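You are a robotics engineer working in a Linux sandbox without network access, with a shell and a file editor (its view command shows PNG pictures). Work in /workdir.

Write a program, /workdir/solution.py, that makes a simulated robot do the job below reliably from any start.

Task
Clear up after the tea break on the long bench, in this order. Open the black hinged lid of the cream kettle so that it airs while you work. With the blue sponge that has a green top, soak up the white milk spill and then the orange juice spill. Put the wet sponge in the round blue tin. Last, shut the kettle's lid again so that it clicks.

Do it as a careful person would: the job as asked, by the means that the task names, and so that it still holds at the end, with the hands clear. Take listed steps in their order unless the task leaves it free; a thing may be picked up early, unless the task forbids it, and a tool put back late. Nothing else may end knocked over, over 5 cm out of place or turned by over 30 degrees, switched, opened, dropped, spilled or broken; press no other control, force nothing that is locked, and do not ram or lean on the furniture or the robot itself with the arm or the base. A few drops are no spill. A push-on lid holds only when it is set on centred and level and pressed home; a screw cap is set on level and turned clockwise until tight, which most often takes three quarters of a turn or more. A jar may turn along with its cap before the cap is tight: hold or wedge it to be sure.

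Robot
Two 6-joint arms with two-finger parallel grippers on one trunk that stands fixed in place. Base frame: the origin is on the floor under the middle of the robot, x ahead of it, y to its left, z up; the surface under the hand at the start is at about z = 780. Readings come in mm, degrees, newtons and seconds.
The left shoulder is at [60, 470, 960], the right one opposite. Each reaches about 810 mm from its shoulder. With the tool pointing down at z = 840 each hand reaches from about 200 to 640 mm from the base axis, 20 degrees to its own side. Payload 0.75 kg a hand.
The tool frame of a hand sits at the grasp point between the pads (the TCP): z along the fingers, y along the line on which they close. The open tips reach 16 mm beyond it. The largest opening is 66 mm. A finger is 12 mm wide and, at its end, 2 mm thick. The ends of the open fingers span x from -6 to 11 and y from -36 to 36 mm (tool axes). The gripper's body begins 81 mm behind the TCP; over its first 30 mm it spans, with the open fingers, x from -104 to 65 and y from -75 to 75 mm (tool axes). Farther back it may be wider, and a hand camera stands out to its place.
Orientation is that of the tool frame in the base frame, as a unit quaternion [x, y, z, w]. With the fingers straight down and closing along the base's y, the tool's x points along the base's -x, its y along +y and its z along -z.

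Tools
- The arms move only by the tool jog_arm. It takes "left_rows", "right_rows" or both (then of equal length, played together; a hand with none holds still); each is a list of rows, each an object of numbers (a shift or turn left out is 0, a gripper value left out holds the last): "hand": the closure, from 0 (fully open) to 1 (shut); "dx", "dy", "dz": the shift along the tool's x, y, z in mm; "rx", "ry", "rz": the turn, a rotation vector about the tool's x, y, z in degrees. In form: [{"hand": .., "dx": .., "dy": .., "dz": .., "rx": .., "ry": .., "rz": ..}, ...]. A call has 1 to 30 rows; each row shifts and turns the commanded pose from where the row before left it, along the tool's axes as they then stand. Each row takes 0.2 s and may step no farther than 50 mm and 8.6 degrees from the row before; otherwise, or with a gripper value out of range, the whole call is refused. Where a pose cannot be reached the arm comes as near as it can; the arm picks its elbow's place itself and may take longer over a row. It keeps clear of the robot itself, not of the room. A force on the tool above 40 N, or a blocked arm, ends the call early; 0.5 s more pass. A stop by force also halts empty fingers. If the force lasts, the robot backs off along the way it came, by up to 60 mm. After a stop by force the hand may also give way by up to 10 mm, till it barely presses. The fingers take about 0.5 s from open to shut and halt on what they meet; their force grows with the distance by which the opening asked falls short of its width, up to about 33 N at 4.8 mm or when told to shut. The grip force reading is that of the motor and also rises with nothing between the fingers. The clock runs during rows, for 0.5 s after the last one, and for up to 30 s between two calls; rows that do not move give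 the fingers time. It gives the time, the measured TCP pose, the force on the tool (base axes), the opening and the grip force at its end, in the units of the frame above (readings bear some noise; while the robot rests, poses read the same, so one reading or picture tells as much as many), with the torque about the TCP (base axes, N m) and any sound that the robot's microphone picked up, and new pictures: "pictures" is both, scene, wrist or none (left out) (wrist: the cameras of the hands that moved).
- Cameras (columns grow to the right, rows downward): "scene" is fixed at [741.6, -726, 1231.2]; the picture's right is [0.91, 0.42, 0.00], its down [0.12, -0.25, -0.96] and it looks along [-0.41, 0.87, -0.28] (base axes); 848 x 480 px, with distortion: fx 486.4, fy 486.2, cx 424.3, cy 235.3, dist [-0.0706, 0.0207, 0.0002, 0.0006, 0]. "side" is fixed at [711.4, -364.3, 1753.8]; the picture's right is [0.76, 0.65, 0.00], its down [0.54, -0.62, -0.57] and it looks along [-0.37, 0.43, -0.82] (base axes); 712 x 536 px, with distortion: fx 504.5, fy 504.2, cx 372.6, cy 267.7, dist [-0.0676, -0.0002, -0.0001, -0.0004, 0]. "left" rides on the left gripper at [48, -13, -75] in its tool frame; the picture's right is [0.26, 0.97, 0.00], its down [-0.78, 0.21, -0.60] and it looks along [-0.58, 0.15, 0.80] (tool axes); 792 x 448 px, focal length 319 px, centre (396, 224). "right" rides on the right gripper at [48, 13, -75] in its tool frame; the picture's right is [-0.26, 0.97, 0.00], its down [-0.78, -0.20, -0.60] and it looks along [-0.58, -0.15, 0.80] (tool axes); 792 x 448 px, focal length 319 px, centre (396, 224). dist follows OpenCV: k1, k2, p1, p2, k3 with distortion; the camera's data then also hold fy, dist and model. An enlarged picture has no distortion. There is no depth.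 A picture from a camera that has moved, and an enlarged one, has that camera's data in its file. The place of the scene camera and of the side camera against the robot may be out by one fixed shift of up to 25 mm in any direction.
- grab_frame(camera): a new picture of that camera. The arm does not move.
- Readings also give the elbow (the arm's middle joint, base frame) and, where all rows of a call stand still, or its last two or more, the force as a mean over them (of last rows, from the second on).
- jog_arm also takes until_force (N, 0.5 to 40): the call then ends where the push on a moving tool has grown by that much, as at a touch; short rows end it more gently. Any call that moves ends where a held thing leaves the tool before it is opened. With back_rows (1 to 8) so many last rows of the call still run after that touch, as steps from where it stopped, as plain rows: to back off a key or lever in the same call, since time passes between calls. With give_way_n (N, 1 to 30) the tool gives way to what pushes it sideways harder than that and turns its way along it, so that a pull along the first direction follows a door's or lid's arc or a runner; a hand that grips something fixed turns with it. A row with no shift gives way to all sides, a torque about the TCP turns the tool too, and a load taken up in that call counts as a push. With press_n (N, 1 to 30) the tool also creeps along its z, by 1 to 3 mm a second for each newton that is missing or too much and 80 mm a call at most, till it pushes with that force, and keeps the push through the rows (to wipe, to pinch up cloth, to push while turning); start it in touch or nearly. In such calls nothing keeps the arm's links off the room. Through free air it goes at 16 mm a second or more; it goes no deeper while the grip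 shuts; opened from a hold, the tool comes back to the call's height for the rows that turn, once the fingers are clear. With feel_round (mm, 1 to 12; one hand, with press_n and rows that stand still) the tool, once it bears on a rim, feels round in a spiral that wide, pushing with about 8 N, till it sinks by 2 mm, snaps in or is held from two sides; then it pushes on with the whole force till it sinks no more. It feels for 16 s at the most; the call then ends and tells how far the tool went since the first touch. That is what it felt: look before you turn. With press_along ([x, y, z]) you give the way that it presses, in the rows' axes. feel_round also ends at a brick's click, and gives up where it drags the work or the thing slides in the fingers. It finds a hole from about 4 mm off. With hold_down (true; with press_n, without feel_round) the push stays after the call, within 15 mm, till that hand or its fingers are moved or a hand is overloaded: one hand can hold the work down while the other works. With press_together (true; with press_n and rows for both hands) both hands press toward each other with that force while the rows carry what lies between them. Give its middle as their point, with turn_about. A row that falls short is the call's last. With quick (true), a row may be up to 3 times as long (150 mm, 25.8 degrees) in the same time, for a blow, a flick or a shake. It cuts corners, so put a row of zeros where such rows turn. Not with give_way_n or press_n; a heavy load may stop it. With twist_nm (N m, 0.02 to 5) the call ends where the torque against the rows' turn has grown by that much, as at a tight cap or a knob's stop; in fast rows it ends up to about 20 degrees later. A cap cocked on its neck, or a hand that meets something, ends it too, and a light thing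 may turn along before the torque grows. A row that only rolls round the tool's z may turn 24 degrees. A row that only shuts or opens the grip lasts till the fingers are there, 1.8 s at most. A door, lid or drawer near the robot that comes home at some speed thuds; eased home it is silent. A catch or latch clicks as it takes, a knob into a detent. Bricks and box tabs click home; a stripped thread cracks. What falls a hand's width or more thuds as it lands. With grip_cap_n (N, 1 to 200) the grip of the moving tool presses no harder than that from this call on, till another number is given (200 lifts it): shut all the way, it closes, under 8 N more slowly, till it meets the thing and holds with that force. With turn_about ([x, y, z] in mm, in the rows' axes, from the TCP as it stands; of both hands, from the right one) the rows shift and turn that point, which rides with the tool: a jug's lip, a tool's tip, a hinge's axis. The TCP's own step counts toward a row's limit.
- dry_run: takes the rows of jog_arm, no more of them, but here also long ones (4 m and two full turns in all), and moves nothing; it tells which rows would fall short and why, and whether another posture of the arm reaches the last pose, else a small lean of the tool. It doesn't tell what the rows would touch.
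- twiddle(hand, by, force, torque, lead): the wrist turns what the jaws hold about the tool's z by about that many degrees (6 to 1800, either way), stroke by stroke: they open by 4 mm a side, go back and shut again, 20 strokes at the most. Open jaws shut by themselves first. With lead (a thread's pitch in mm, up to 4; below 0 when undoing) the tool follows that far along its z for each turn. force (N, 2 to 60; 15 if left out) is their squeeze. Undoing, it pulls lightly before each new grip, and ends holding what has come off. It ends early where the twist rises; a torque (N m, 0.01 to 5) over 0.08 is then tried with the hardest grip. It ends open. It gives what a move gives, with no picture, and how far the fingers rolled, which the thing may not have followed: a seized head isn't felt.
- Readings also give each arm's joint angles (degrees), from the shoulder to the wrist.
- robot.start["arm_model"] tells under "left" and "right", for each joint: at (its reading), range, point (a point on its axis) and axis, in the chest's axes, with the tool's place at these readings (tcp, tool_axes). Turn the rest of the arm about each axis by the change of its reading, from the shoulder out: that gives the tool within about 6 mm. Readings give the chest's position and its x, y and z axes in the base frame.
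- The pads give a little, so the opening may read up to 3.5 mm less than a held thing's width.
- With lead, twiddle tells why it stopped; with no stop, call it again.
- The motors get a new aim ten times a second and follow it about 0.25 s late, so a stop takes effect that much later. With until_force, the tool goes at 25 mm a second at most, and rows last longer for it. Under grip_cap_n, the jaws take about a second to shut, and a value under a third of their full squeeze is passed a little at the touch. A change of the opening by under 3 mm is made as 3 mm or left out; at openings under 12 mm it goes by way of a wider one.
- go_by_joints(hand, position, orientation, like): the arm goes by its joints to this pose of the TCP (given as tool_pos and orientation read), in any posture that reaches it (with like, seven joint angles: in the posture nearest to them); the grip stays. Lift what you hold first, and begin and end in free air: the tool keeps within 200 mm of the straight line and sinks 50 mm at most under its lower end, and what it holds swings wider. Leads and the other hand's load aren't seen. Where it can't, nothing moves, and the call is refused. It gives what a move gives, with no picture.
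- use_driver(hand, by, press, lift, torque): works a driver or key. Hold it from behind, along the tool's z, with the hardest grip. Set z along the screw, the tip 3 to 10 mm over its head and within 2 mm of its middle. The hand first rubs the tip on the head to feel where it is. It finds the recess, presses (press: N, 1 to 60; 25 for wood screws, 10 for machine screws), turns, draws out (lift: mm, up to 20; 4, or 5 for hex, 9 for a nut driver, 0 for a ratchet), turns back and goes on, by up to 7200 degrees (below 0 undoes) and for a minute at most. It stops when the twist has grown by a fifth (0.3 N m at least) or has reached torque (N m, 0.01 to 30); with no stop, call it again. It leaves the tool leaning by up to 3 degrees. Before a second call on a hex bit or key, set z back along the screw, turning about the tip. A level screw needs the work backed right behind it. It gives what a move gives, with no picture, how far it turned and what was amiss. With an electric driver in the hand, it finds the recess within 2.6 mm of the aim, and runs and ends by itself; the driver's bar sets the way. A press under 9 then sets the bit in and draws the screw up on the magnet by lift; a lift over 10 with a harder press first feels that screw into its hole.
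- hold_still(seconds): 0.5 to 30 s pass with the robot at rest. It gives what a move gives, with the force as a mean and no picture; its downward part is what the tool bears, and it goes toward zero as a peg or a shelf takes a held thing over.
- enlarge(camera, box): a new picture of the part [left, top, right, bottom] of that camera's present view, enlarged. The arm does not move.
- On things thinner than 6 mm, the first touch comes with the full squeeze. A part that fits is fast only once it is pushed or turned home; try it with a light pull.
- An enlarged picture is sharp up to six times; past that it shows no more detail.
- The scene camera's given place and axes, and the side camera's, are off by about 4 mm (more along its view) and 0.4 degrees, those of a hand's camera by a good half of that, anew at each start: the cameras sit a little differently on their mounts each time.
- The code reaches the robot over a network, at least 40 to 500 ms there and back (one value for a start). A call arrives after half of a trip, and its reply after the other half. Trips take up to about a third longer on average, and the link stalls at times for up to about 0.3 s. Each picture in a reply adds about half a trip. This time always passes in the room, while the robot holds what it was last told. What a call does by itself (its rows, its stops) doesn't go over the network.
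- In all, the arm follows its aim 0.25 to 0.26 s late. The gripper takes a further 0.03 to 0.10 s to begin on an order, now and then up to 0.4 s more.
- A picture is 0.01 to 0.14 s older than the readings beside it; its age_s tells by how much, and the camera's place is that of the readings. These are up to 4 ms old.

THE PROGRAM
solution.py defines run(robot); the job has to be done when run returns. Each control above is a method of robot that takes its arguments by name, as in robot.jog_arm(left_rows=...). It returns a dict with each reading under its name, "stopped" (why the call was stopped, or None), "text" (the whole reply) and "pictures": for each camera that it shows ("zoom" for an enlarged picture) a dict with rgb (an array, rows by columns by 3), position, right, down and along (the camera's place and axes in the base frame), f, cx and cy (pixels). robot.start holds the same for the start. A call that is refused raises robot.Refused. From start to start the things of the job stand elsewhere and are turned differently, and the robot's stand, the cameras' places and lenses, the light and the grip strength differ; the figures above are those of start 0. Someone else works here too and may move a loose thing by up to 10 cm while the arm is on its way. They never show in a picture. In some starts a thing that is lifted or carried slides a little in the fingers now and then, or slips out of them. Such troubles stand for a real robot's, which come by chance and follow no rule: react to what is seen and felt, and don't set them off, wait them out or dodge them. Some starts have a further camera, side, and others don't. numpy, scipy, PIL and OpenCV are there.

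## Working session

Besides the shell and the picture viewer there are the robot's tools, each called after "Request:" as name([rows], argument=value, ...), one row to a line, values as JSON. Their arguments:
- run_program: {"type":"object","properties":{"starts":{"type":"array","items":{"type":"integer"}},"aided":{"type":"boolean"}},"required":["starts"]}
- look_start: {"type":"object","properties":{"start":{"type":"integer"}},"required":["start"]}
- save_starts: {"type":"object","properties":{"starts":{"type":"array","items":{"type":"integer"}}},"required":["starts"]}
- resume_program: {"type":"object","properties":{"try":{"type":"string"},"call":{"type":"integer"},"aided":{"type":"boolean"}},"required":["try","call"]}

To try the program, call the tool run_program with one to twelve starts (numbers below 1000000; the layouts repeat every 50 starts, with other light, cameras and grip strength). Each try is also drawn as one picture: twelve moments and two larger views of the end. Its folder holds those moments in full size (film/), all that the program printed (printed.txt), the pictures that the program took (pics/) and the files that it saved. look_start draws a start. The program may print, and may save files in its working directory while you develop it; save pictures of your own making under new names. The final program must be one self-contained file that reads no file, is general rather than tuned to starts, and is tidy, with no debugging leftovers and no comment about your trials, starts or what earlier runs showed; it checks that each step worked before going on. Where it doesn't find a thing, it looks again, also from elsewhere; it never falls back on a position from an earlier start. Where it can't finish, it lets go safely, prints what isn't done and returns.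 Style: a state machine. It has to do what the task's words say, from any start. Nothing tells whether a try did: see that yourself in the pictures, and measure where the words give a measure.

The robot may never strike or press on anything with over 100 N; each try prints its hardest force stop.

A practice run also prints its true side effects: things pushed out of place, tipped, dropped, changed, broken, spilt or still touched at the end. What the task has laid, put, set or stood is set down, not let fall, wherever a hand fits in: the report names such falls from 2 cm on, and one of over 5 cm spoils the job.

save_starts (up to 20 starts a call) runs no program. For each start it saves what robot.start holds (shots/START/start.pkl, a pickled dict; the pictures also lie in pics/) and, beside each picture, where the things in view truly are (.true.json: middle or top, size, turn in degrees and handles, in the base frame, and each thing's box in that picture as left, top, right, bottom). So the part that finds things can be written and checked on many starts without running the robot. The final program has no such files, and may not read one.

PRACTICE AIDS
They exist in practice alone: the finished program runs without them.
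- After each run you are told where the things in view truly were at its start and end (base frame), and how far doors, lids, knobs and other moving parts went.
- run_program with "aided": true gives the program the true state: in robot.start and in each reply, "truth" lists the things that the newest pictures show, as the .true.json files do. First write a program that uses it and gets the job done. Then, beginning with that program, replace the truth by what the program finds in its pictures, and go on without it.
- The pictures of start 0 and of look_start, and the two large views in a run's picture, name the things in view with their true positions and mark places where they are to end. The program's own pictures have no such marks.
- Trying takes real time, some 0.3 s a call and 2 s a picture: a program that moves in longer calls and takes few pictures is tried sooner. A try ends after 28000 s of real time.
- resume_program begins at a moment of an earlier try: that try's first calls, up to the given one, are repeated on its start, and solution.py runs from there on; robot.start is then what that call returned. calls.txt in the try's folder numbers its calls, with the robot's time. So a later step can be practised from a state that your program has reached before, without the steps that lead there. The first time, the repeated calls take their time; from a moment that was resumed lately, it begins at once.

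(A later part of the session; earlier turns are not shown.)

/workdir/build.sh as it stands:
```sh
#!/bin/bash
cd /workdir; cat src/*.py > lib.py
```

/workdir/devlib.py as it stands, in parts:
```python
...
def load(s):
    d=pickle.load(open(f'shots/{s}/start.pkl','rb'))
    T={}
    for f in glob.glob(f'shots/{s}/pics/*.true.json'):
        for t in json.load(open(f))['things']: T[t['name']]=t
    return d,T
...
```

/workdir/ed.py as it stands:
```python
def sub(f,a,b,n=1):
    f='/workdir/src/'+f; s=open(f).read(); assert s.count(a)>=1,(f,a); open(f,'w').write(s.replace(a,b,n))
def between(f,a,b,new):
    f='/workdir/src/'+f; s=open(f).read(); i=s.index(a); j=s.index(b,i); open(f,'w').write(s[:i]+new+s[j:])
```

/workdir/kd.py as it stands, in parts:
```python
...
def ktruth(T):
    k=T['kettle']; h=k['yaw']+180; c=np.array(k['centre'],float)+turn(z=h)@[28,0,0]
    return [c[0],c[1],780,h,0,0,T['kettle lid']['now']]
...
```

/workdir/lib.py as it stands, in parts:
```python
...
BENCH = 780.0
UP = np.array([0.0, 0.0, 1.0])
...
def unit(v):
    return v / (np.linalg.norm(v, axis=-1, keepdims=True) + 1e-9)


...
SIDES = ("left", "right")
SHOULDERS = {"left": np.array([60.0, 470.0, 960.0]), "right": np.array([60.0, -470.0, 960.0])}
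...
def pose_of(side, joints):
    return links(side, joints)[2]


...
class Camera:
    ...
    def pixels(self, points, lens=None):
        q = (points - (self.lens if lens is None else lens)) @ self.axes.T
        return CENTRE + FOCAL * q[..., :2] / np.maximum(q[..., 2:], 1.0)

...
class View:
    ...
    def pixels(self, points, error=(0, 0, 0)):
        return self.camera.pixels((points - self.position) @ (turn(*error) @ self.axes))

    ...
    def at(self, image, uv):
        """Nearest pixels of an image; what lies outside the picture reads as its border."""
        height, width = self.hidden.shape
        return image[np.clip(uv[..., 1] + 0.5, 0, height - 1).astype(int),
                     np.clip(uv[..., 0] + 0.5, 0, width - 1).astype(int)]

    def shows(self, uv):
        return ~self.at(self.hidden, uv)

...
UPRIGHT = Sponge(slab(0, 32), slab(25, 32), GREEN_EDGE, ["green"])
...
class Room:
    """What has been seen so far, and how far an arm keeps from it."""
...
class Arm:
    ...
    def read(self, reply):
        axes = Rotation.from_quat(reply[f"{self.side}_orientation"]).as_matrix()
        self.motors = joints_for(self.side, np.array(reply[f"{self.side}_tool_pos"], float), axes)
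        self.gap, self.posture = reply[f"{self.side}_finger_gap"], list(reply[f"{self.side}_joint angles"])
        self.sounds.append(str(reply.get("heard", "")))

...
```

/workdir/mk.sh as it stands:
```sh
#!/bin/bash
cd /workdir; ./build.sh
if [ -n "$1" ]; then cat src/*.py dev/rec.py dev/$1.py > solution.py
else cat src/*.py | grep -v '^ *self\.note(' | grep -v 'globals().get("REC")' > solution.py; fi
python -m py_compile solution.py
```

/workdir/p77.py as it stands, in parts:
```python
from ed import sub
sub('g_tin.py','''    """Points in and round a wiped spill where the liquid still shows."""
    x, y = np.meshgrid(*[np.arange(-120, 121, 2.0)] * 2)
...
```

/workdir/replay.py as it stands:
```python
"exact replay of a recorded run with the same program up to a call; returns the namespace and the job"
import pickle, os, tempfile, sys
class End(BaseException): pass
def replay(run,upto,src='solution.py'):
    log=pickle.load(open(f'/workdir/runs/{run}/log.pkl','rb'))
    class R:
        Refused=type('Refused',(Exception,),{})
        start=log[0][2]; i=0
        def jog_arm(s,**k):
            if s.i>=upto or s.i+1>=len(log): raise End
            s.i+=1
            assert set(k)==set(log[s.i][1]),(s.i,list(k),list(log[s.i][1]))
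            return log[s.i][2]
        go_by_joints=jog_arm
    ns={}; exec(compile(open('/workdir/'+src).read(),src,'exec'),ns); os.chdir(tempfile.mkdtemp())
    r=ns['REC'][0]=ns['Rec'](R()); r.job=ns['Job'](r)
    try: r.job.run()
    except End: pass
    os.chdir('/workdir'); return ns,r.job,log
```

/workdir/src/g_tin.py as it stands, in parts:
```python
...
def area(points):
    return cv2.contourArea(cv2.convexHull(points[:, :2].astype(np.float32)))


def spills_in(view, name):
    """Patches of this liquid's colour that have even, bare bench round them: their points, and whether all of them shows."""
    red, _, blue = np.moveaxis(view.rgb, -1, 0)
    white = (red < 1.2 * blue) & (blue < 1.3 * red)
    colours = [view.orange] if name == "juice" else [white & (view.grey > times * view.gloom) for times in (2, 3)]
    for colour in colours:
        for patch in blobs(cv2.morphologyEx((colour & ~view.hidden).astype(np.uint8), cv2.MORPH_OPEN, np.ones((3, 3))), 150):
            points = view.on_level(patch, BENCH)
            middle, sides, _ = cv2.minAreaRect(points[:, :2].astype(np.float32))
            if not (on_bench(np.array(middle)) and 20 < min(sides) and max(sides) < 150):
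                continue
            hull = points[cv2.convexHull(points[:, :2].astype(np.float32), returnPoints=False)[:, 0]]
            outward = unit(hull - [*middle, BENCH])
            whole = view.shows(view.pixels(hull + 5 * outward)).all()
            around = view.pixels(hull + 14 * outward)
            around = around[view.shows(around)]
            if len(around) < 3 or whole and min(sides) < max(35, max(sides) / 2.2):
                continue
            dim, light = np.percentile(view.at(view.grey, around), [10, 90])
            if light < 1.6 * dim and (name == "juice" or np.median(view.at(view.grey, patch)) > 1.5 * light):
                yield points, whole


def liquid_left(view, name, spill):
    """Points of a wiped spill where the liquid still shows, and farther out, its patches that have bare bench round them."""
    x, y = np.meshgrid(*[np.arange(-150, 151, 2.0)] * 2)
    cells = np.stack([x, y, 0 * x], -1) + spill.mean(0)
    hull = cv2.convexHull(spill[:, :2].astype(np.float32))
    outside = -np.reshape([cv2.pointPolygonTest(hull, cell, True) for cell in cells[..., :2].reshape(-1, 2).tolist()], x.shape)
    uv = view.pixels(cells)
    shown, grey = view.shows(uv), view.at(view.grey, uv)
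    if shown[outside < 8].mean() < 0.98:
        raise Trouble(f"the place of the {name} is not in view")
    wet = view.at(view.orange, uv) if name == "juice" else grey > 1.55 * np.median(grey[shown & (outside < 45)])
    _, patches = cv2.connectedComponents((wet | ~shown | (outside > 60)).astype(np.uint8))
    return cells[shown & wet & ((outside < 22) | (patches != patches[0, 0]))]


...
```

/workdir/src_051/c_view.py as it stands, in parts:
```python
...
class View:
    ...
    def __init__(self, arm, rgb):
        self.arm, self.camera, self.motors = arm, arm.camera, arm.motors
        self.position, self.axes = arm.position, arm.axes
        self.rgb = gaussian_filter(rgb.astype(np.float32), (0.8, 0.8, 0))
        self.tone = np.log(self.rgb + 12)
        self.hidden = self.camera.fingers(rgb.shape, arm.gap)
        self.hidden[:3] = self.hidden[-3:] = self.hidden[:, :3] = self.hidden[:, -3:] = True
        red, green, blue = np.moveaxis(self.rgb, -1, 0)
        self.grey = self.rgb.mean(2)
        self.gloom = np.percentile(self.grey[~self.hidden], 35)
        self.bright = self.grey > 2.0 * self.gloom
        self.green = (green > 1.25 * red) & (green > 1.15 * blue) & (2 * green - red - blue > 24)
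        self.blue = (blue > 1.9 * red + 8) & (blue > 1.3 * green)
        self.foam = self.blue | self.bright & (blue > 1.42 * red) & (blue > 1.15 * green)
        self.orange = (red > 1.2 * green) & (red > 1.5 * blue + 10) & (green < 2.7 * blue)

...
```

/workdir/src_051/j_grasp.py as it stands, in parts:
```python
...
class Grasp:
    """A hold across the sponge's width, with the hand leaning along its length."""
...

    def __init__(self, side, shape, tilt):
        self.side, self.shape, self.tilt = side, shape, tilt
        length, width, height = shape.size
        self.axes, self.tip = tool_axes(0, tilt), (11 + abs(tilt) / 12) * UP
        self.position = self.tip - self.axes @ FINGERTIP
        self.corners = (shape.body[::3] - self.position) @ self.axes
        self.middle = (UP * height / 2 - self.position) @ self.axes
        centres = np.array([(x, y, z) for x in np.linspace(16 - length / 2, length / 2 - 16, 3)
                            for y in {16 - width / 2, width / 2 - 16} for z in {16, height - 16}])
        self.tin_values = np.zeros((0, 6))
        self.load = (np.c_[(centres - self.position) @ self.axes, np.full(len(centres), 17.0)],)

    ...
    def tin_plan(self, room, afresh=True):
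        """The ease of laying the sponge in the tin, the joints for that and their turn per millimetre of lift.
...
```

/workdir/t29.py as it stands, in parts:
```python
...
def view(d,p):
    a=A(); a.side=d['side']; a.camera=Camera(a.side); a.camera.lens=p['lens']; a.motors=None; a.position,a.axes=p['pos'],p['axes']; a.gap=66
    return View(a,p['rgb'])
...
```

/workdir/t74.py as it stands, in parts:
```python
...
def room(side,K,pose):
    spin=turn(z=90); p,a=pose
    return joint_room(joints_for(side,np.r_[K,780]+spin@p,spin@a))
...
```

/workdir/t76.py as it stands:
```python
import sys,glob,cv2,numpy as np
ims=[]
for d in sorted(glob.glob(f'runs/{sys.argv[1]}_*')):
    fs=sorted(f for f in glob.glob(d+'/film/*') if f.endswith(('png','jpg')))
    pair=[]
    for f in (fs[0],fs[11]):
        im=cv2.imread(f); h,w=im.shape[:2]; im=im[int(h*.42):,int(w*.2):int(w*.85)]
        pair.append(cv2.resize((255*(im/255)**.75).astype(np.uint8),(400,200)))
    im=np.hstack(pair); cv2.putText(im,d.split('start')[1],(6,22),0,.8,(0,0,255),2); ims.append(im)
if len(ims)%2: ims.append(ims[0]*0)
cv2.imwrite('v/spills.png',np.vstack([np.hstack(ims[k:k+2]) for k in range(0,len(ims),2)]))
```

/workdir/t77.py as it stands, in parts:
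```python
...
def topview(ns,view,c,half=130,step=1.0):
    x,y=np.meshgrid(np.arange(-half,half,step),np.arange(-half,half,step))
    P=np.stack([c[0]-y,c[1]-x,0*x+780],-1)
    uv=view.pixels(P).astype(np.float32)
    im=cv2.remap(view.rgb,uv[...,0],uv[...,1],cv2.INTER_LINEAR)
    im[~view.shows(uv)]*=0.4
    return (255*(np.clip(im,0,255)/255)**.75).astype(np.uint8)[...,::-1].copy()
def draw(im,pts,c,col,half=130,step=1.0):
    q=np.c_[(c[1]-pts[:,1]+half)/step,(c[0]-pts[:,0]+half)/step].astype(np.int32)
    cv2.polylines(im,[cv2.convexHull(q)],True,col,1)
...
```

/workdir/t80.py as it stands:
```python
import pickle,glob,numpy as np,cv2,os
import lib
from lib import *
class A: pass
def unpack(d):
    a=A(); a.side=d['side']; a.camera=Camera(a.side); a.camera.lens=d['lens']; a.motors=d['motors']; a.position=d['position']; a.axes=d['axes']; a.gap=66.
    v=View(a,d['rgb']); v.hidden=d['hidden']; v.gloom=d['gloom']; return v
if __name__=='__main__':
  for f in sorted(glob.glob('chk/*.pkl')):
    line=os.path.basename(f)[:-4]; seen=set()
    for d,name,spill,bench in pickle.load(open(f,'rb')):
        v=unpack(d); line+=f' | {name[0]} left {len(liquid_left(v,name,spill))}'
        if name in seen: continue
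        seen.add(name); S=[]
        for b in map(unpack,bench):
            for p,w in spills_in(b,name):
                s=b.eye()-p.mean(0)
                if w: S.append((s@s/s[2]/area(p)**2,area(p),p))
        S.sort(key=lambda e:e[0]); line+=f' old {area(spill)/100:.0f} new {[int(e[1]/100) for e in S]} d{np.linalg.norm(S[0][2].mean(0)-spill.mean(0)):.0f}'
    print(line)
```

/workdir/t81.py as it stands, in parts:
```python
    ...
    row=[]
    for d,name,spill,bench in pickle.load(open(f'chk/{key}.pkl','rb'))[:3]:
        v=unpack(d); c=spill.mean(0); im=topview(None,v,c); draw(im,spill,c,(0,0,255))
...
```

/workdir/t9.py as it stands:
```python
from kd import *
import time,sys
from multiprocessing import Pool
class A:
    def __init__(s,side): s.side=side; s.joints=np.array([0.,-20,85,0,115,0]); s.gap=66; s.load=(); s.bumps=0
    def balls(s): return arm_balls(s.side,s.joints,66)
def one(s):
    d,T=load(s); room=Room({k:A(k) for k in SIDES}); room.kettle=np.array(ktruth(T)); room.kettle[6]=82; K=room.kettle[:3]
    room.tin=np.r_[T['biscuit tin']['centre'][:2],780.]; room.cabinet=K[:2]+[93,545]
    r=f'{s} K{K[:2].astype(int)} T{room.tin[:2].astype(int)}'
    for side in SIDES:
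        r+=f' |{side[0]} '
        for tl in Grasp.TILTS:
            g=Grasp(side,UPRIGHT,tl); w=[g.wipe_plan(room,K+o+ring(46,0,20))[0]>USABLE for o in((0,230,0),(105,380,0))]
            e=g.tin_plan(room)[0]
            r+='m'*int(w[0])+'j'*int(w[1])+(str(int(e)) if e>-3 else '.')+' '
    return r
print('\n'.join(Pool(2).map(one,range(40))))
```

View /workdir/v/a.png

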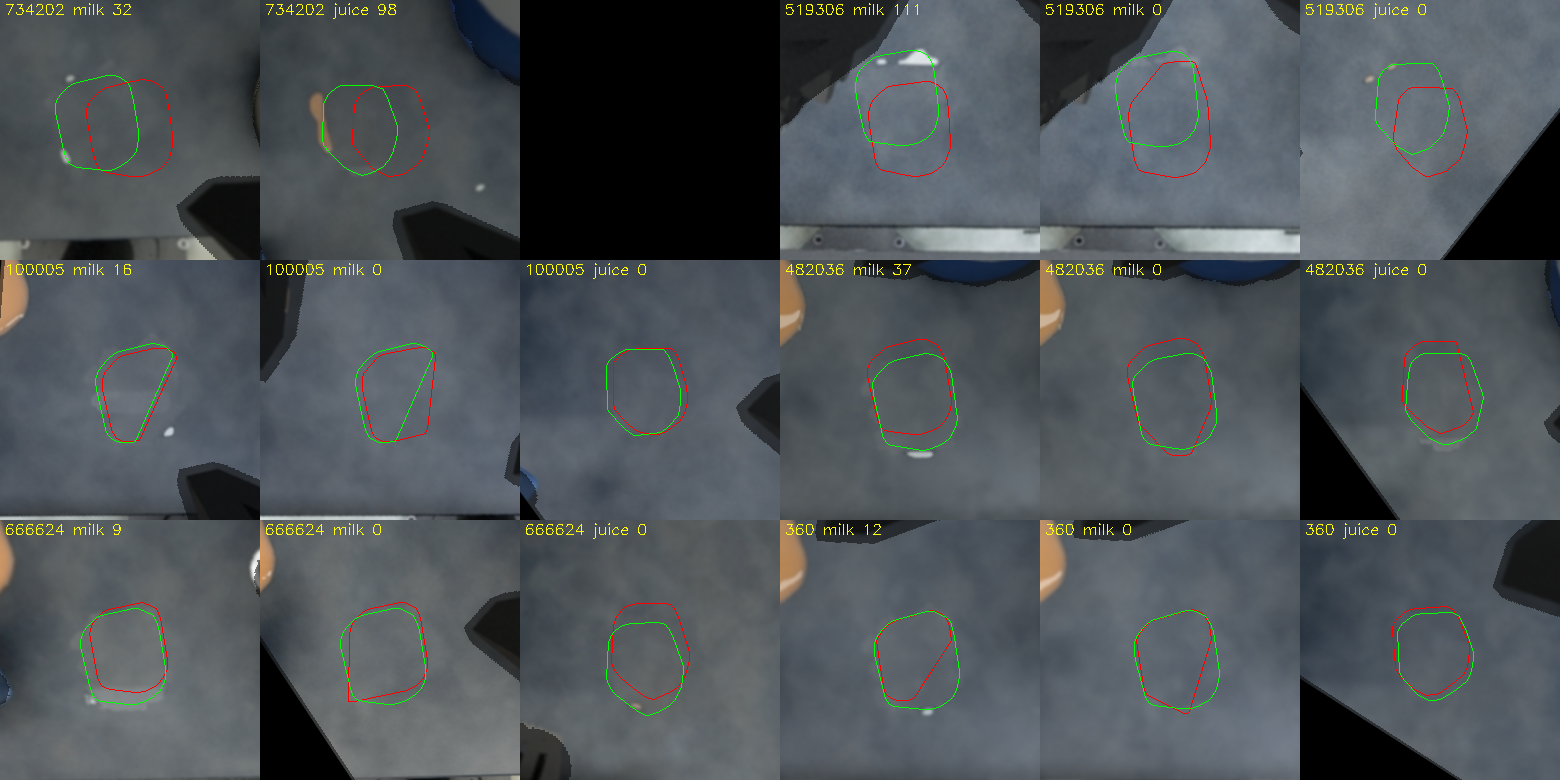

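```bash
cd /workdir; cat > p78.py <<'E'
from ed import sub
sub('g_tin.py',"for times in (2, 3)]","for times in (1.3, 1.6, 2, 2.5, 3)]")
sub('g_tin.py','''    shown, grey = view.shows(uv), view.at(view.grey, uv)
''','''    shown, tone = view.shows(uv), view.at(view.tone, uv)
''')
sub('g_tin.py','''    wet = view.at(view.orange, uv) if name == "juice" else grey > 1.55 * np.median(grey[shown & (outside < 45)])
''','''    tone = tone - np.median(tone[shown & (outside < 45)], 0)
    wet = tone[..., 0] - tone[..., 2] > 0.25 if name == "juice" else tone.min(-1) > 0.36
''')
E
PYTHONPATH=. python p78.py; ./build.sh; python t80.py | cut -c1-170; cat c0.txt c1.txt | wc -l
```

```text
045_start350 | m left 0 old 58 new [69, 66, 63, 69, 66, 58, 63, 50] d1 | j left 0 old 52 new [55, 52, 52] d4
045_start351 | m left 0 old 67 new [74, 69, 66, 62, 55] d2 | j left 0 old 54 new [55, 54] d3
045_start355 | m left 0 old 67 new [71, 70, 68, 68] d5 | j left 0 old 56 new [56, 55, 55, 54] d0
045_start360 | m left 12 old 46 new [72, 71, 67, 67, 59, 59, 46] d15 | m left 0 | j left 0 old 54 new [53, 52, 54] d7
045_start362 | m left 0 old 61 new [80, 70, 67, 64, 60] d5 | j left 0 old 54 new [53, 53] d5
045_start365 | m left 0 old 67 new [69, 67, 63, 59] d2 | j left 0 old 57 new [57] d2
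045_start369 | m left 0 old 54 new [70, 66, 62, 54] d1 | j left 0 old 53 new [53, 53] d2
045_start370 | m left 0 old 64 new [67, 64, 57] d3 | j left 0 old 54 new [54, 54] d2
045_start371 | m left 0 old 66 new [70, 70, 66, 66, 61, 61] d11 | j left 0 old 52 new [52, 52] d8
045_start377 | m left 0 old 58 new [110, 69, 66, 63, 58, 69, 69, 65, 65, 60, 60, 50] d11 | j left 0 old 56 new [56, 49] d3
045_start378 | m left 0 old 65 new [71, 68, 65, 60] d1 | j left 0 old 56 new [56, 54, 53] d1
045_start383 | m left 0 old 66 new [87, 69, 66, 62, 56, 73, 68, 68, 63, 63, 55, 52] d3 | j left 0 old 53 new [52] d4
046_start100005 | m left 16 old 45 new [50, 50, 49, 49, 49, 49, 46, 46, 45, 44] d5 | m left 0 | j left 0 old 53 new [53, 53] d7
046_start250123 | m left 0 old 66 new [72, 68, 66, 62, 57, 70, 67, 64, 60] d3 | j left 0 old 59 new [57, 57] d13
046_start321727 | m left 0 old 47 new [73, 69, 66, 60, 46] d3 | j left 0 old 55 new [54, 57, 53, 54] d1
046_start412735 | m left 0 old 59 new [68, 66, 63, 59] d1 | j left 0 old 53 new [53, 52, 54] d3
046_start519306 | m left 108 old 65 new [69, 65, 57, 67] d33 | m left 0 | j left 17 old 52 new [52, 51] d29
046_start58012 | m left 0 old 71 new [72, 68] d12 | j left 0 old 55 new [54, 58] d11
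046_start666624 | m left 10 old 56 new [93, 76, 68, 65, 69, 69, 62, 66, 66, 62, 62, 56, 58, 57] d20 | m left 0 | j left 10 old 59 new [56, 55, 58] d18
046_start734202 | m left 32 old 68 new [68, 67, 64, 64, 58, 58] d33 | j left 185 old 56 new [54, 53, 56] d31
046_start777739 | m left 0 old 61 new [70, 67, 64, 60] d4 | j left 0 old 55 new [54, 52] d5
046_start881417 | m left 0 old 66 new [71, 68, 65, 61, 68, 65, 54, 60] d1 | j left 0 old 56 new [56, 52] d2
046_start903230 | m left 0 old 46 new [71, 68, 72, 64, 69, 65, 60, 60, 50, 75, 45, 71, 66, 58] d2 | j left 0 old 47 new [57, 46, 55, 55] d13
046_start999913 | m left 0 old 55 new [85, 71, 68, 64, 55] d4 | j left 0 old 57 new [56, 54] d7
047_start150026 | m left 0 old 65 new [70, 70, 67, 67, 64, 63, 57, 57] d4 | j left 0 old 56 new [56, 56] d3
047_start204405 | m left 0 old 57 new [61, 61, 61, 61, 60, 60, 60, 60, 57, 57] d3 | j left 0 old 48 new [47, 47] d4
047_start26022 | m left 0 old 66 new [73, 69, 70, 65, 66, 61, 60, 53, 44] d3 | j left 0 old 56 new [55, 57] d3
047_start340008 | m left 0 old 67 new [69, 65, 61] d15 | j left 0 old 57 new [55, 54] d13
047_start482036 | m left 37 old 64 new [68, 65, 61, 50] d16 | m left 0 | j left 0 old 50 new [56, 50] d16
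047_start630 | m left 0 old 59 new [66, 66, 66, 63, 67, 67, 67, 59, 63, 59, 70, 74, 65, 69, 59, 65] d1 | j left 4 old 51 new [50, 50] d0
34
```

```bash
cd /workdir; sed -i 's/for times in (1.3, 1.6, 2, 2.5, 3)\]/for times in (1.6, 2, 3)]/' src/g_tin.py; ./build.sh; cat > t82.py <<'E'
import sys
from t80 import *
from t77 import topview,draw
rows=[]
for key in sys.argv[1:]:
    row=[]; key,k=key.split(':')
    d,name,spill,bench=pickle.load(open(f'chk/{key}.pkl','rb'))[int(k)]
    for b in list(map(unpack,bench))[:5]:
        c=spill.mean(0); im=topview(None,b,c)
        for p,w in spills_in(b,name): draw(im,p,c,(0,255,0) if w else (0,0,255))
        cv2.putText(im,f'{key[9:]} {b.arm.side}',(4,14),0,.5,(0,255,255),1); row.append(im)
    while len(row)<5: row.append(row[0]*0)
    rows.append(np.hstack(row))
cv2.imwrite('v/a.png',np.vstack(rows))
E
python t82.py 046_start100005:0 047_start204405:0 047_start204405:1
```

```text
(no output)
```

View /workdir/v/a.png

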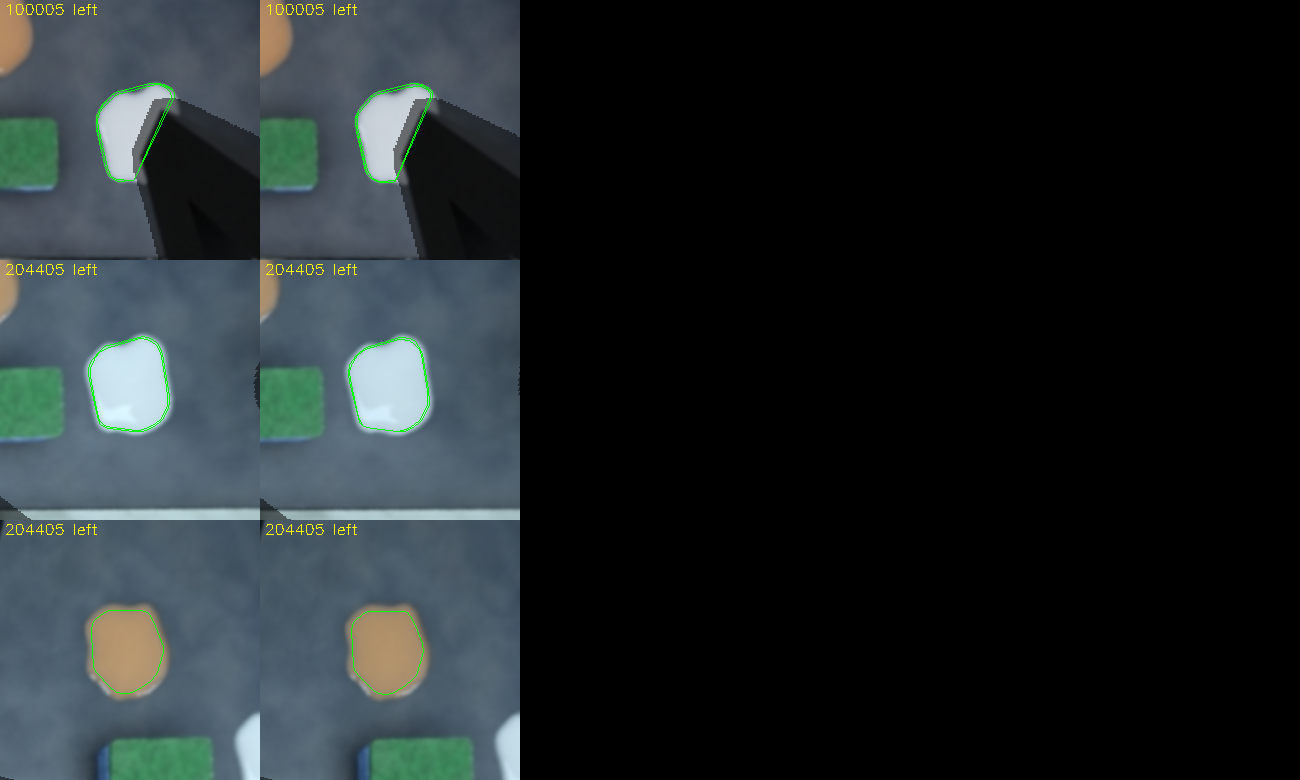

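```bash
cd /workdir; cat > p79.py <<'E'
from ed import sub
sub('g_tin.py','''            outward = unit(hull - [*middle, BENCH])
            whole = view.shows(view.pixels(hull + 5 * outward)).all()
            around = view.pixels(hull + 14 * outward)
''','''            whole = view.shows(view.pixels(points + 5 * unit(points - [*middle, BENCH]))).all()
            around = view.pixels(hull + 14 * unit(hull - [*middle, BENCH]))
''')
sub('g_tin.py','white = (red < 1.2 * blue) & (blue < 1.3 * red)','white = (red < 1.25 * blue) & (blue < 1.4 * red)')
E
PYTHONPATH=. python p79.py; ./build.sh; cat > t83.py <<'E'
from t80 import *
R={'milk':[],'juice':[]}; bad=0
for f in sorted(glob.glob('chk/*.pkl')):
    ch=pickle.load(open(f,'rb')); key=os.path.basename(f)[:-4]
    where={}
    for d,name,spill,bench in ch: where.setdefault(name,spill.mean(0))
    for b in map(unpack,ch[0][3]):
        for name in R:
            for p,w in spills_in(b,name):
                if np.linalg.norm(p.mean(0)-where[name])>60:
                    if w: print('FALSE',key,name,p.mean(0).round(),area(p))
                elif w:
                    c=np.median(b.at(b.rgb,b.pixels(p)),0); R[name].append([c[2]/c[0],c[0]/c[1],c[1]/c[2],c.mean()/b.gloom,area(p)/100])
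for n,r in R.items(): print(n,len(r),'\n',np.percentile(r,[0,5,50,95,100],axis=0).round(2))
E
python t83.py; pgrep -fa t79
```

```text
milk 125 
 [[ 0.92  0.85  0.93  2.5  44.35]
 [ 0.95  0.91  0.94  2.65 53.48]
 [ 1.02  0.98  1.    3.22 66.84]
 [ 1.16  1.02  1.04  3.83 70.71]
 [ 1.25  1.04  1.06  5.74 74.76]]
juice 68 
 [[ 0.35  1.25  1.48  1.63 46.69]
 [ 0.38  1.27  1.49  1.76 50.01]
 [ 0.44  1.39  1.63  2.04 54.4 ]
 [ 0.52  1.52  1.75  3.64 57.32]
 [ 0.53  1.56  1.82  6.82 58.79]]
```

```bash
cd /workdir; sed -i 's/self.orange = (red > 1.2 \* green)/self.orange = (red > 1.15 * green)/' src/c_view.py; ./build.sh; python t83.py; python t80.py | cut -c1-150 | awk '{ if ($0 ~ /left [1-9]/) print }'; cat c0.txt c1.txt | grep -c start
```

```text
milk 131 
 [[ 0.92  0.85  0.93  2.5  44.35]
 [ 0.95  0.91  0.94  2.66 53.69]
 [ 1.02  0.98  1.    3.23 66.78]
 [ 1.16  1.02  1.04  3.83 70.71]
 [ 1.25  1.04  1.06  5.74 74.76]]
juice 72 
 [[ 0.35  1.24  1.48  1.63 46.69]
 [ 0.38  1.27  1.49  1.76 50.21]
 [ 0.44  1.39  1.63  2.06 54.49]
 [ 0.52  1.52  1.75  3.6  57.27]
 [ 0.53  1.56  1.82  6.82 58.79]]
045_start360 | m left 12 old 46 new [72, 71, 67, 67] d15 | m left 0 | j left 0 old 54 new [53, 52, 54] d7
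32Traceback (most recent call last):
  File "/workdir/t80.py", line 19, in <module>
    S.sort(key=lambda e:e[0]); line+=f' old {area(spill)/100:.0f} new {[int(e[1]/100) for e in S]} d{np.linalg.norm(S[0][2].mean(0)-spill.mean(0)):.0f}'
                                                                                                                    ~^^^
IndexError: list index out of range
```

```bash
cd /workdir; pkill -f t79.py; cat t71.py; grep -E " (tin|low|pick|over|TROUBLE|risen) " runs/051_start42/notes.txt runs/051_start92/notes.txt runs/051_start96/notes.txt | cut -c1-200; ./mk.sh d2; cp solution.py sol_052.py
```

```text
exec(open('t9.py').read().split('def one')[0])
def one(s):
    d,T=load(s); room=Room({k:A(k) for k in SIDES}); room.kettle=np.array(ktruth(T)); room.kettle[6]=82; K=room.kettle[:3]
    room.tin=np.r_[T['biscuit tin']['centre'][:2],780.]; room.cabinet=K[:2]+[93,545]
    r=f'{s} T{room.tin[:2].astype(int)}'
    for side in SIDES:
        r+=f' |{side[0]} '
        for tl in Grasp.TILTS:
            g=Grasp(side,UPRIGHT,tl); e,q,_=g.tin_plan(room)
            if e>-8:
                p,R=pose_of(side,q); r+=f'{int(e)}/{int((p+R@g.middle)[2]-800)} '
            else: r+='. '
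    return r
print('\n'.join(Pool(2).map(one,[0,20,21,28,1,15,19,33,37,13,32,7])))
runs/051_start42/notes.txt:[31] 69s cal tin l 0.03 [-1 3.1] 
runs/051_start42/notes.txt:[34] 80s cal tin r 1.04 [23.3 -6 ] 
runs/051_start42/notes.txt:[34] 80s pick left -20 136.00 1 28.30 
runs/051_start42/notes.txt:[37] 96s pick left 15 317.91 -1 27.91 
runs/051_start42/notes.txt:[67] 190s over [356.8 109.1 780 ] 60 
runs/051_start42/notes.txt:[69] 219s low  
runs/051_start42/notes.txt:[74] 225s risen 0.78 36704  
runs/051_start42/notes.txt:[76] 227s risen 0.75 28021  
runs/051_start42/notes.txt:[79] 236s pick right 30 61.77 1 39.86 
runs/051_start42/notes.txt:[89] 270s tin [644.2 -61.5 780 ] 6.00 [44.8 65.1 30.2 -34.5 65.3 59.7] 
runs/051_start42/notes.txt:[92] 290s cal tin l 0.36 [6 2.3] 
runs/051_start42/notes.txt:[96] 298s low 6.23 [645.6 -62.5 780 ] miss [1 0.4 -0.5] aim [-34.5 -13.4 55 ]  
runs/051_start42/notes.txt:[101] 304s risen 0.76 21804  
runs/051_start42/notes.txt:[103] 306s risen 0.73 15933  
runs/051_start42/notes.txt:[107] 316s cal tin r 2.08 [-2.7 -11.9] 
runs/051_start92/notes.txt:[34] 71s cal tin l 0.00 [-1.7 6.1] 
runs/051_start92/notes.txt:[37] 84s cal tin r 0.85 [18.9 -8.9] 
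runs/051_start92/notes.txt:[37] 84s pick left -20 136.08 1 27.73 
runs/051_start92/notes.txt:[40] 101s pick left 15 318.58 -1 26.19 
runs/051_start92/notes.txt:[67] 193s tin [642.5 -63.6 780 ] 0.03 [-42 58.8 47.6 -20.3 26.7 -124.8] 
runs/051_start92/notes.txt:[70] 214s cal tin r 0.33 [-3 -4.3] 
runs/051_start92/notes.txt:[75] 226s low 0.13 [640.6 -65.9 780 ] miss [1.3 -7.7 32.2] aim [-58.8 9.4 94.5]  
runs/051_start92/notes.txt:[76] 229s TROUBLE put_away the hand does not get down into the tin  
runs/051_start92/notes.txt:[78] 231s over [359.7 21.7 780 ] 40 
runs/051_start92/notes.txt:[82] 254s low  
runs/051_start92/notes.txt:[87] 259s risen 0.74 35240  
runs/051_start92/notes.txt:[89] 262s risen 0.76 26935  
runs/051_start92/notes.txt:[92] 272s pick right -20 222.20 -1 40.00 
runs/051_start92/notes.txt:[96] 294s pick right 30 402.34 1 39.68 
runs/051_start92/notes.txt:[106] 332s tin [639.7 -66.3 780 ] 5.68 [45.4 62.6 36.1 -38.9 64 65.8] 
runs/051_start92/notes.txt:[109] 350s cal tin l 0.60 [7.3 3.2] 
runs/051_start92/notes.txt:[114] 361s low 6.26 [640.2 -65.9 780 ] miss [1.3 1 6.4] aim [-31.6 -19.1 62.2]  
runs/051_start92/notes.txt:[115] 364s TROUBLE put_away the hand does not get down into the tin  
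runs/051_start92/notes.txt:[117] 366s tin [640.2 -65.9 780 ] 6.26 [45.4 65.4 30.3 -37.9 68.5 64.2] 
runs/051_start92/notes.txt:[119] 380s cal tin l 0.12 [3.1 -3.9] 
runs/051_start92/notes.txt:[125] 391s low 6.26 [641.8 -68 780 ] miss [1.1 1.4 5.1] aim [-31.8 -18.7 60.9]  
runs/051_start92/notes.txt:[130] 396s risen 0.46 18914  
runs/051_start92/notes.txt:[132] 398s risen 0.68 12930  
runs/051_start92/notes.txt:[135] 406s cal tin r 1.71 [2.7 -11.1] 
runs/051_start96/notes.txt:[31] 75s cal tin l 0.02 [1.8 3.7] 
runs/051_start96/notes.txt:[34] 85s cal tin r 0.13 [-15.9 -5.7] 
runs/051_start96/notes.txt:[34] 85s pick left -35 180.68 1 2.88 
runs/051_start96/notes.txt:[42] 120s pick left -20 178.70 1 40.00 
runs/051_start96/notes.txt:[46] 139s pick left 0 178.89 1 40.00 
runs/051_start96/notes.txt:[75] 226s tin [602.6 -20 780 ] 11.80 [-43.7 64.5 33.5 6.7 44.1 167.3] 
runs/051_start96/notes.txt:[79] 251s cal tin r 0.45 [-2.5 -8 ] 
runs/051_start96/notes.txt:[84] 260s low 11.80 [601.5 -21.8 780 ] miss [1.9 -0.9 6.5] aim [-3.5 0.1 56.8]  
runs/051_start96/notes.txt:[90] 268s risen 0.79 28075  
runs/051_start96/notes.txt:[94] 273s risen 0.75 22249  
runs/051_start96/notes.txt:[103] 294s cal tin r 1.06 [-5.6 7.7] 
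```

Request:
run_program(starts=[46,734202,100005,519306,666624,482036])

```text
start 46: the program ran to its end; ended at 313 s after 114 calls; force stops 3, the hardest at 40 N; side effects: none; picture: runs/053_start46/film.png
truly, at the start (base frame, mm): kettle lid middle [380.0, -204.0, 979.0], turned to -0.0 degrees (shut 0.0, open 82.0); sponge middle [455.0, 298.0, 796.0]; biscuit tin middle [618.0, -27.0, 822.0], turned -110.0 degrees; kettle middle [380.0, -232.0, 878.0], turned -90.0 degrees; kettle switch middle [283.0, -256.0, 802.0], turned to -0.0 degrees (shut 0.0, open 14.0); yellow pot middle [400.0, -390.0, 830.0], turned 180.0 degrees
truly, at the end (base frame, mm): kettle lid middle [380.0, -204.0, 979.0], turned to -0.0 degrees (shut 0.0, open 82.0); sponge middle [616.0, -24.0, 800.0]; biscuit tin middle [615.0, -24.0, 822.0], turned -110.0 degrees; yellow pot middle [400.0, -390.0, 830.0], turned 180.0 degrees; kettle middle [380.0, -232.0, 878.0], turned -90.0 degrees; old television middle [673.0, 690.0, 1272.0], turned -90.0 degrees; kettle switch middle [283.0, -256.0, 802.0], turned to 0.0 degrees (shut 0.0, open 14.0)
truly, parts that move: kettle lid turns from 0 (shut) to 82 (open) degrees: -0 at the start, -0 to 82 on the way, -0 at the end; kettle switch turns from 0 (shut) to 14 (open) degrees: -0 at the start, -0 to -0 on the way, 0 at the end
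All done.

start 734202: the program ran to its end; ended at 392 s after 136 calls; force stops 0; side effects: none; picture: runs/053_start734202/film.png
truly, at the start (base frame, mm): kettle lid middle [381.0, -303.0, 979.0], turned to -0.0 degrees (shut 0.0, open 82.0); sponge middle [293.0, 196.0, 796.0]; biscuit tin middle [615.0, -114.0, 822.0], turned 87.0 degrees; kettle middle [380.0, -331.0, 878.0], turned -90.0 degrees; kettle switch middle [283.0, -355.0, 802.0], turned to -0.0 degrees (shut 0.0, open 14.0); old television middle [672.0, 590.0, 1272.0], turned -90.0 degrees; yellow pot middle [400.0, -490.0, 830.0], turned -180.0 degrees
truly, at the end (base frame, mm): kettle lid middle [380.0, -307.0, 979.0], turned to -0.0 degrees (shut 0.0, open 82.0); sponge middle [614.0, -120.0, 800.0]; biscuit tin middle [615.0, -114.0, 822.0], turned 87.0 degrees; yellow pot middle [400.0, -490.0, 830.0], turned -180.0 degrees; kettle middle [381.0, -335.0, 878.0], turned -88.0 degrees; old television middle [672.0, 590.0, 1272.0], turned -90.0 degrees; kettle switch middle [285.0, -363.0, 802.0], turned to 0.0 degrees (shut 0.0, open 14.0)
truly, parts that move: kettle lid turns from 0 (shut) to 82 (open) degrees: -0 at the start, -0 to 81.9 on the way, -0 at the end; kettle switch turns from 0 (shut) to 14 (open) degrees: -0 at the start, -0 to -0 on the way, 0 at the end
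All done.

start 100005: the program ran to its end; ended at 340 s after 126 calls; force stops 2, the hardest at 40 N; side effects: sponge was let fall 3 cm into its place; picture: runs/053_start100005/film.png
truly, at the start (base frame, mm): kettle lid middle [330.0, -154.0, 979.0], turned to -0.0 degrees (shut 0.0, open 82.0); sponge middle [301.0, 214.0, 796.0]; biscuit tin middle [575.0, -58.0, 822.0], turned -117.0 degrees; kettle middle [330.0, -182.0, 878.0], turned -90.0 degrees; kettle switch middle [233.0, -206.0, 802.0], turned to -0.0 degrees (shut 0.0, open 14.0); yellow pot middle [350.0, -340.0, 830.0], turned 180.0 degrees
truly, at the end (base frame, mm): kettle lid middle [331.0, -155.0, 979.0], turned to -0.0 degrees (shut 0.0, open 82.0); sponge middle [581.0, -73.0, 800.0]; biscuit tin middle [575.0, -58.0, 822.0], turned -117.0 degrees; yellow pot middle [350.0, -340.0, 830.0], turned 180.0 degrees; old television middle [623.0, 740.0, 1272.0], turned -90.0 degrees
truly, parts that move: kettle lid turns from 0 (shut) to 82 (open) degrees: -0 at the start, -0 to 81.7 on the way, -0 at the end; kettle switch turns from 0 (shut) to 14 (open) degrees: -0 at the start, -0 to -0 on the way, 0 at the end
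All done.

start 519306: the program ran to its end; ended at 404 s after 129 calls; force stops 0; side effects: none; picture: runs/053_start519306/film.png
truly, at the start (base frame, mm): kettle lid middle [330.0, -304.0, 979.0], turned to -0.0 degrees (shut 0.0, open 82.0); sponge middle [308.0, 161.0, 796.0]; biscuit tin middle [563.0, -264.0, 822.0], turned 167.0 degrees; kettle middle [330.0, -332.0, 878.0], turned -90.0 degrees; old television middle [623.0, 590.0, 1272.0], turned -90.0 degrees; yellow pot middle [350.0, -490.0, 830.0], turned 180.0 degrees; kettle switch middle [233.0, -356.0, 802.0], turned to -0.0 degrees (shut 0.0, open 14.0)
truly, at the end (base frame, mm): kettle lid middle [332.0, -304.0, 979.0], turned to -0.0 degrees (shut 0.0, open 82.0); sponge middle [566.0, -276.0, 800.0]; biscuit tin middle [563.0, -264.0, 822.0], turned 167.0 degrees; old television middle [623.0, 590.0, 1272.0], turned -90.0 degrees; yellow pot middle [350.0, -490.0, 830.0], turned 180.0 degrees; kettle middle [331.0, -332.0, 878.0], turned -90.0 degrees; kettle switch middle [235.0, -355.0, 802.0], turned to 0.0 degrees (shut 0.0, open 14.0)
truly, parts that move: kettle lid turns from 0 (shut) to 82 (open) degrees: -0 at the start, -0 to 82 on the way, -0 at the end; kettle switch turns from 0 (shut) to 14 (open) degrees: -0 at the start, -0 to -0 on the way, 0 at the end
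All done.

start 666624: the program ran to its end; ended at 378 s after 141 calls; force stops 0; side effects: sponge was let fall 2 cm into its place; picture: runs/053_start666624/film.png
truly, at the start (base frame, mm): kettle lid middle [381.0, -203.0, 979.0], turned to -0.0 degrees (shut 0.0, open 82.0); sponge middle [296.0, 162.0, 796.0]; biscuit tin middle [617.0, -155.0, 822.0], turned 1.0 degrees; kettle middle [380.0, -231.0, 878.0], turned -90.0 degrees; kettle switch middle [283.0, -255.0, 802.0], turned to -0.0 degrees (shut 0.0, open 14.0); yellow pot middle [400.0, -390.0, 830.0], turned -180.0 degrees
truly, at the end (base frame, mm): kettle lid middle [380.0, -205.0, 979.0], turned to -0.0 degrees (shut 0.0, open 82.0); sponge middle [614.0, -120.0, 800.0]; biscuit tin middle [617.0, -155.0, 822.0], turned 1.0 degrees; yellow pot middle [400.0, -390.0, 830.0], turned -180.0 degrees; old television middle [672.0, 690.0, 1272.0], turned -90.0 degrees; kettle middle [380.0, -233.0, 878.0], turned -89.0 degrees; kettle switch middle [284.0, -258.0, 802.0], turned to 0.0 degrees (shut 0.0, open 14.0)
truly, parts that move: kettle lid turns from 0 (shut) to 82 (open) degrees: -0 at the start, -0 to 81.9 on the way, -0 at the end; kettle switch turns from 0 (shut) to 14 (open) degrees: -0 at the start, -0 to -0 on the way, 0 at the end
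All done.

start 482036: the program ran to its end; ended at 304 s after 117 calls; force stops 0; side effects: none; picture: runs/053_start482036/film.png
truly, at the start (base frame, mm): kettle lid middle [330.0, -254.0, 979.0], turned to -0.0 degrees (shut 0.0, open 82.0); sponge middle [389.0, 244.0, 796.0]; biscuit tin middle [544.0, -79.0, 822.0], turned -6.0 degrees; kettle middle [330.0, -282.0, 878.0], turned -90.0 degrees; old television middle [623.0, 640.0, 1272.0], turned -90.0 degrees; kettle switch middle [233.0, -306.0, 802.0], turned to -0.0 degrees (shut 0.0, open 14.0); yellow pot middle [350.0, -440.0, 830.0], turned 180.0 degrees
truly, at the end (base frame, mm): kettle lid middle [331.0, -255.0, 979.0], turned to -0.0 degrees (shut 0.0, open 82.0); sponge middle [531.0, -82.0, 800.0]; biscuit tin middle [539.0, -78.0, 822.0], turned -5.0 degrees; old television middle [623.0, 640.0, 1272.0], turned -90.0 degrees; yellow pot middle [350.0, -440.0, 830.0], turned 180.0 degrees; kettle middle [331.0, -283.0, 878.0], turned -89.0 degrees; kettle switch middle [235.0, -309.0, 802.0], turned to 0.0 degrees (shut 0.0, open 14.0)
truly, parts that move: kettle lid turns from 0 (shut) to 82 (open) degrees: -0 at the start, -0 to 81.9 on the way, -0 at the end; kettle switch turns from 0 (shut) to 14 (open) degrees: -0 at the start, -0 to -0 on the way, 0 at the end
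All done.
```

```bash
cd /workdir; grep -E "residue|TROUBLE" runs/053_*/notes.txt | sed 's/runs.053_start//; s/.notes.txt//' | cut -c1-90; python t76.py 053
```

```text
100005:[62] 161s residue 0 0 51.80  
100005:[70] 189s residue 0 0 51.80  
46:[57] 160s residue 0 0 45.80  
46:[66] 194s residue 0 0 45.80  
482036:[61] 149s residue 0 0 49.00  
482036:[70] 180s residue 0 0 46.10  
519306:[57] 182s residue 0 0 52.40  
519306:[65] 212s residue 0 0 52.40  
666624:[63] 151s residue 0 0 49.20  
666624:[71] 178s residue 0 0 49.20  
734202:[60] 164s residue 0 0 50.80  
734202:[68] 190s residue 0 0 50.80  
```

View /workdir/v/spills.png

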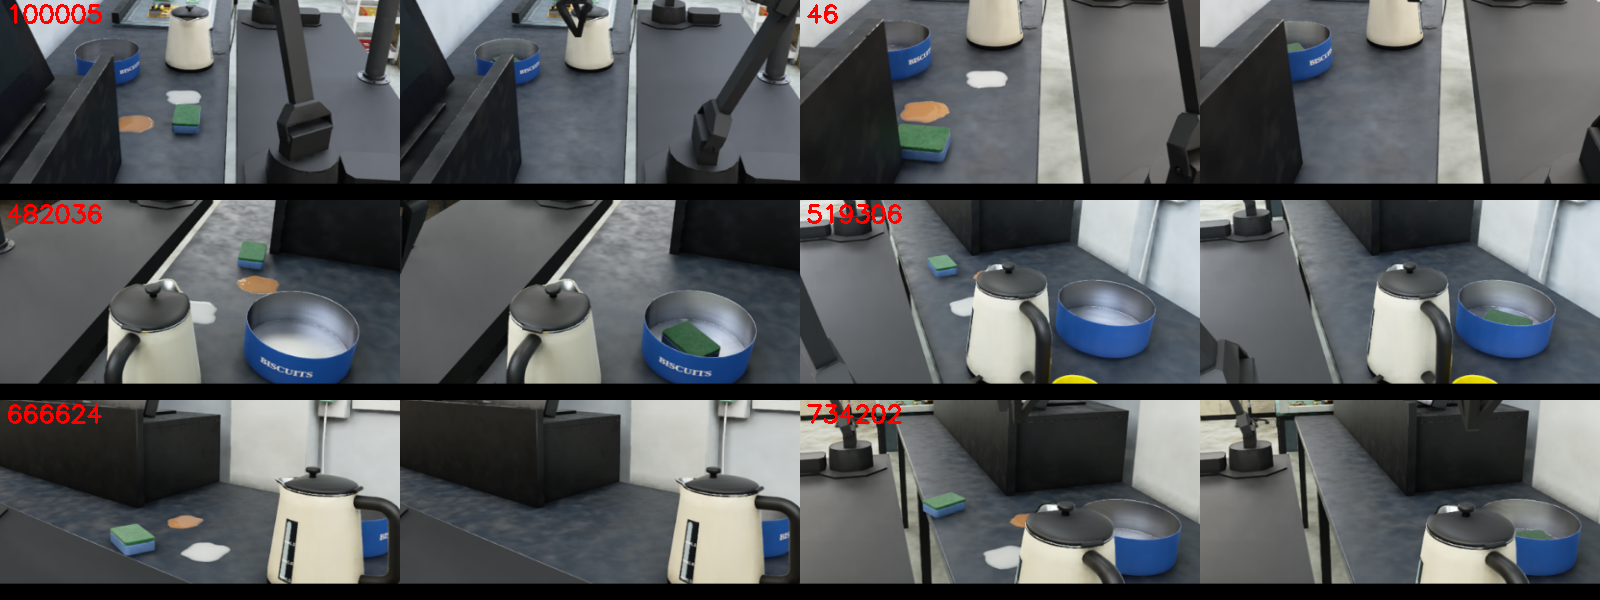

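```bash
cd /workdir; cat > t84.py <<'E'
exec(open('t9.py').read().split('def one')[0])
import re
src=open('src/j_grasp.py').read().replace('def __init__(self, side, shape, tilt):','def __init__(self, side, shape, tilt, back=0):').replace('(11 + abs(tilt) / 12) * UP','np.array([-back*np.sign(tilt),0,11 + abs(tilt) / 12])')
exec(src)
def one(s):
    d,T=load(s); room=Room({k:A(k) for k in SIDES}); room.kettle=np.array(ktruth(T)); room.kettle[6]=82; K=room.kettle[:3]
    room.tin=np.r_[T['biscuit tin']['centre'][:2],780.]; room.cabinet=K[:2]+[93,545]
    r=f'{s} T{room.tin[:2].astype(int)}'
    for side in SIDES:
        r+=f' |{side[0]} '
        for tl,b in ((15,0),(30,0),(40,0),(15,18),(30,18),(40,18),(-20,18),(-35,18)):
            g=Grasp(side,UPRIGHT,tl,b); e,q,_=g.tin_plan(room)
            if e>-8:
                p,R=pose_of(side,q); r+=f'{int(e)}/{int((p+R@g.middle)[2]-800)} '
            else: r+='. '
    return r
far=[]
for s in range(50):
    try: d,T=load(s)
    except Exception: continue
    if 'biscuit tin' not in T: print('no tin',s); continue
    c=np.array(T['biscuit tin']['centre'][:2]); far.append((min(np.linalg.norm(c-SHOULDERS[k][:2]) for k in SIDES),s))
far.sort(reverse=True); print([(s,int(d)) for d,s in far])
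print('\n'.join(Pool(2).map(one,[s for _,s in far[:10]])))
E
export OMP_NUM_THREADS=1 OPENBLAS_NUM_THREADS=1; time python t84.py
```

```text
[(28, 725), (21, 716), (42, 713), (46, 712), (16, 699), (32, 691), (9, 688), (7, 683), (20, 682), (29, 678), (45, 677), (4, 674), (48, 672), (5, 659), (2, 659), (0, 658), (22, 657), (3, 652), (1, 648), (19, 646), (15, 645), (23, 644), (30, 643), (49, 641), (24, 639), (26, 637), (33, 637), (14, 625), (36, 622), (35, 621), (10, 616), (43, 615), (38, 612), (39, 609), (37, 603), (47, 602), (13, 598), (40, 595), (18, 595), (27, 591), (41, 590), (34, 589), (25, 588), (8, 577), (31, 574), (44, 564), (11, 552), (17, 552), (12, 548), (6, 543)]
28 T[681 -94] |l . . . . . . . .  |r 6/35 7/33 -1/42 6/35 8/33 10/31 -1/42 0/42 
21 T[622 -26] |l 5/36 6/32 7/33 5/36 7/34 10/31 3/38 5/36  |r 2/39 2/39 -2/33 0/36 0/37 5/36 0/41 0/36 
42 T[647 -64] |l -1/43 -1/41 0/42 -1/43 0/40 -1/43 -1/42 -1/41  |r 0/36 5/36 4/37 4/34 -1/42 3/38 -1/42 0/40 
46 T[618 -27] |l 5/36 7/34 8/33 6/35 7/34 10/31 6/35 3/38  |r 0/41 3/38 0/37 0/42 0/41 0/28 0/39 -1/42 
16 T[593  17] |l 14/27 17/24 17/23 15/26 17/24 18/22 21/19 22/18  |r 0/41 -1/34 3/38 0/42 -1/42 -1/42 -1/43 -1/37 
32 T[580 -14] |l 14/27 17/24 14/27 11/30 15/26 17/24 19/22 21/20  |r 5/36 10/31 10/31 8/33 10/31 12/29 10/31 13/28 
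9 T[583 -22] |l 10/31 12/29 14/27 9/32 14/27 16/25 17/24 19/22  |r 8/33 8/33 9/31 8/32 9/31 12/29 8/33 13/28 
7 T[575 -21] |l 13/28 16/24 14/26 11/30 15/26 17/24 19/22 20/21  |r 8/33 9/32 9/32 7/34 10/31 12/29 11/30 11/30 
20 T[ 636 -104] |l 0/42 0/41 -2/39 0/38 0/40 0/36 0/37 -1/41  |r 6/35 5/36 8/33 6/33 8/33 9/32 8/33 8/30 
29 T[596 -54] |l 4/37 -1/43 7/34 4/37 7/34 9/32 5/36 -1/37  |r 14/26 16/25 14/27 11/30 15/26 16/25 18/23 20/21 
real	1m14.383s
user	1m35.630s
sys	0m30.187s
```

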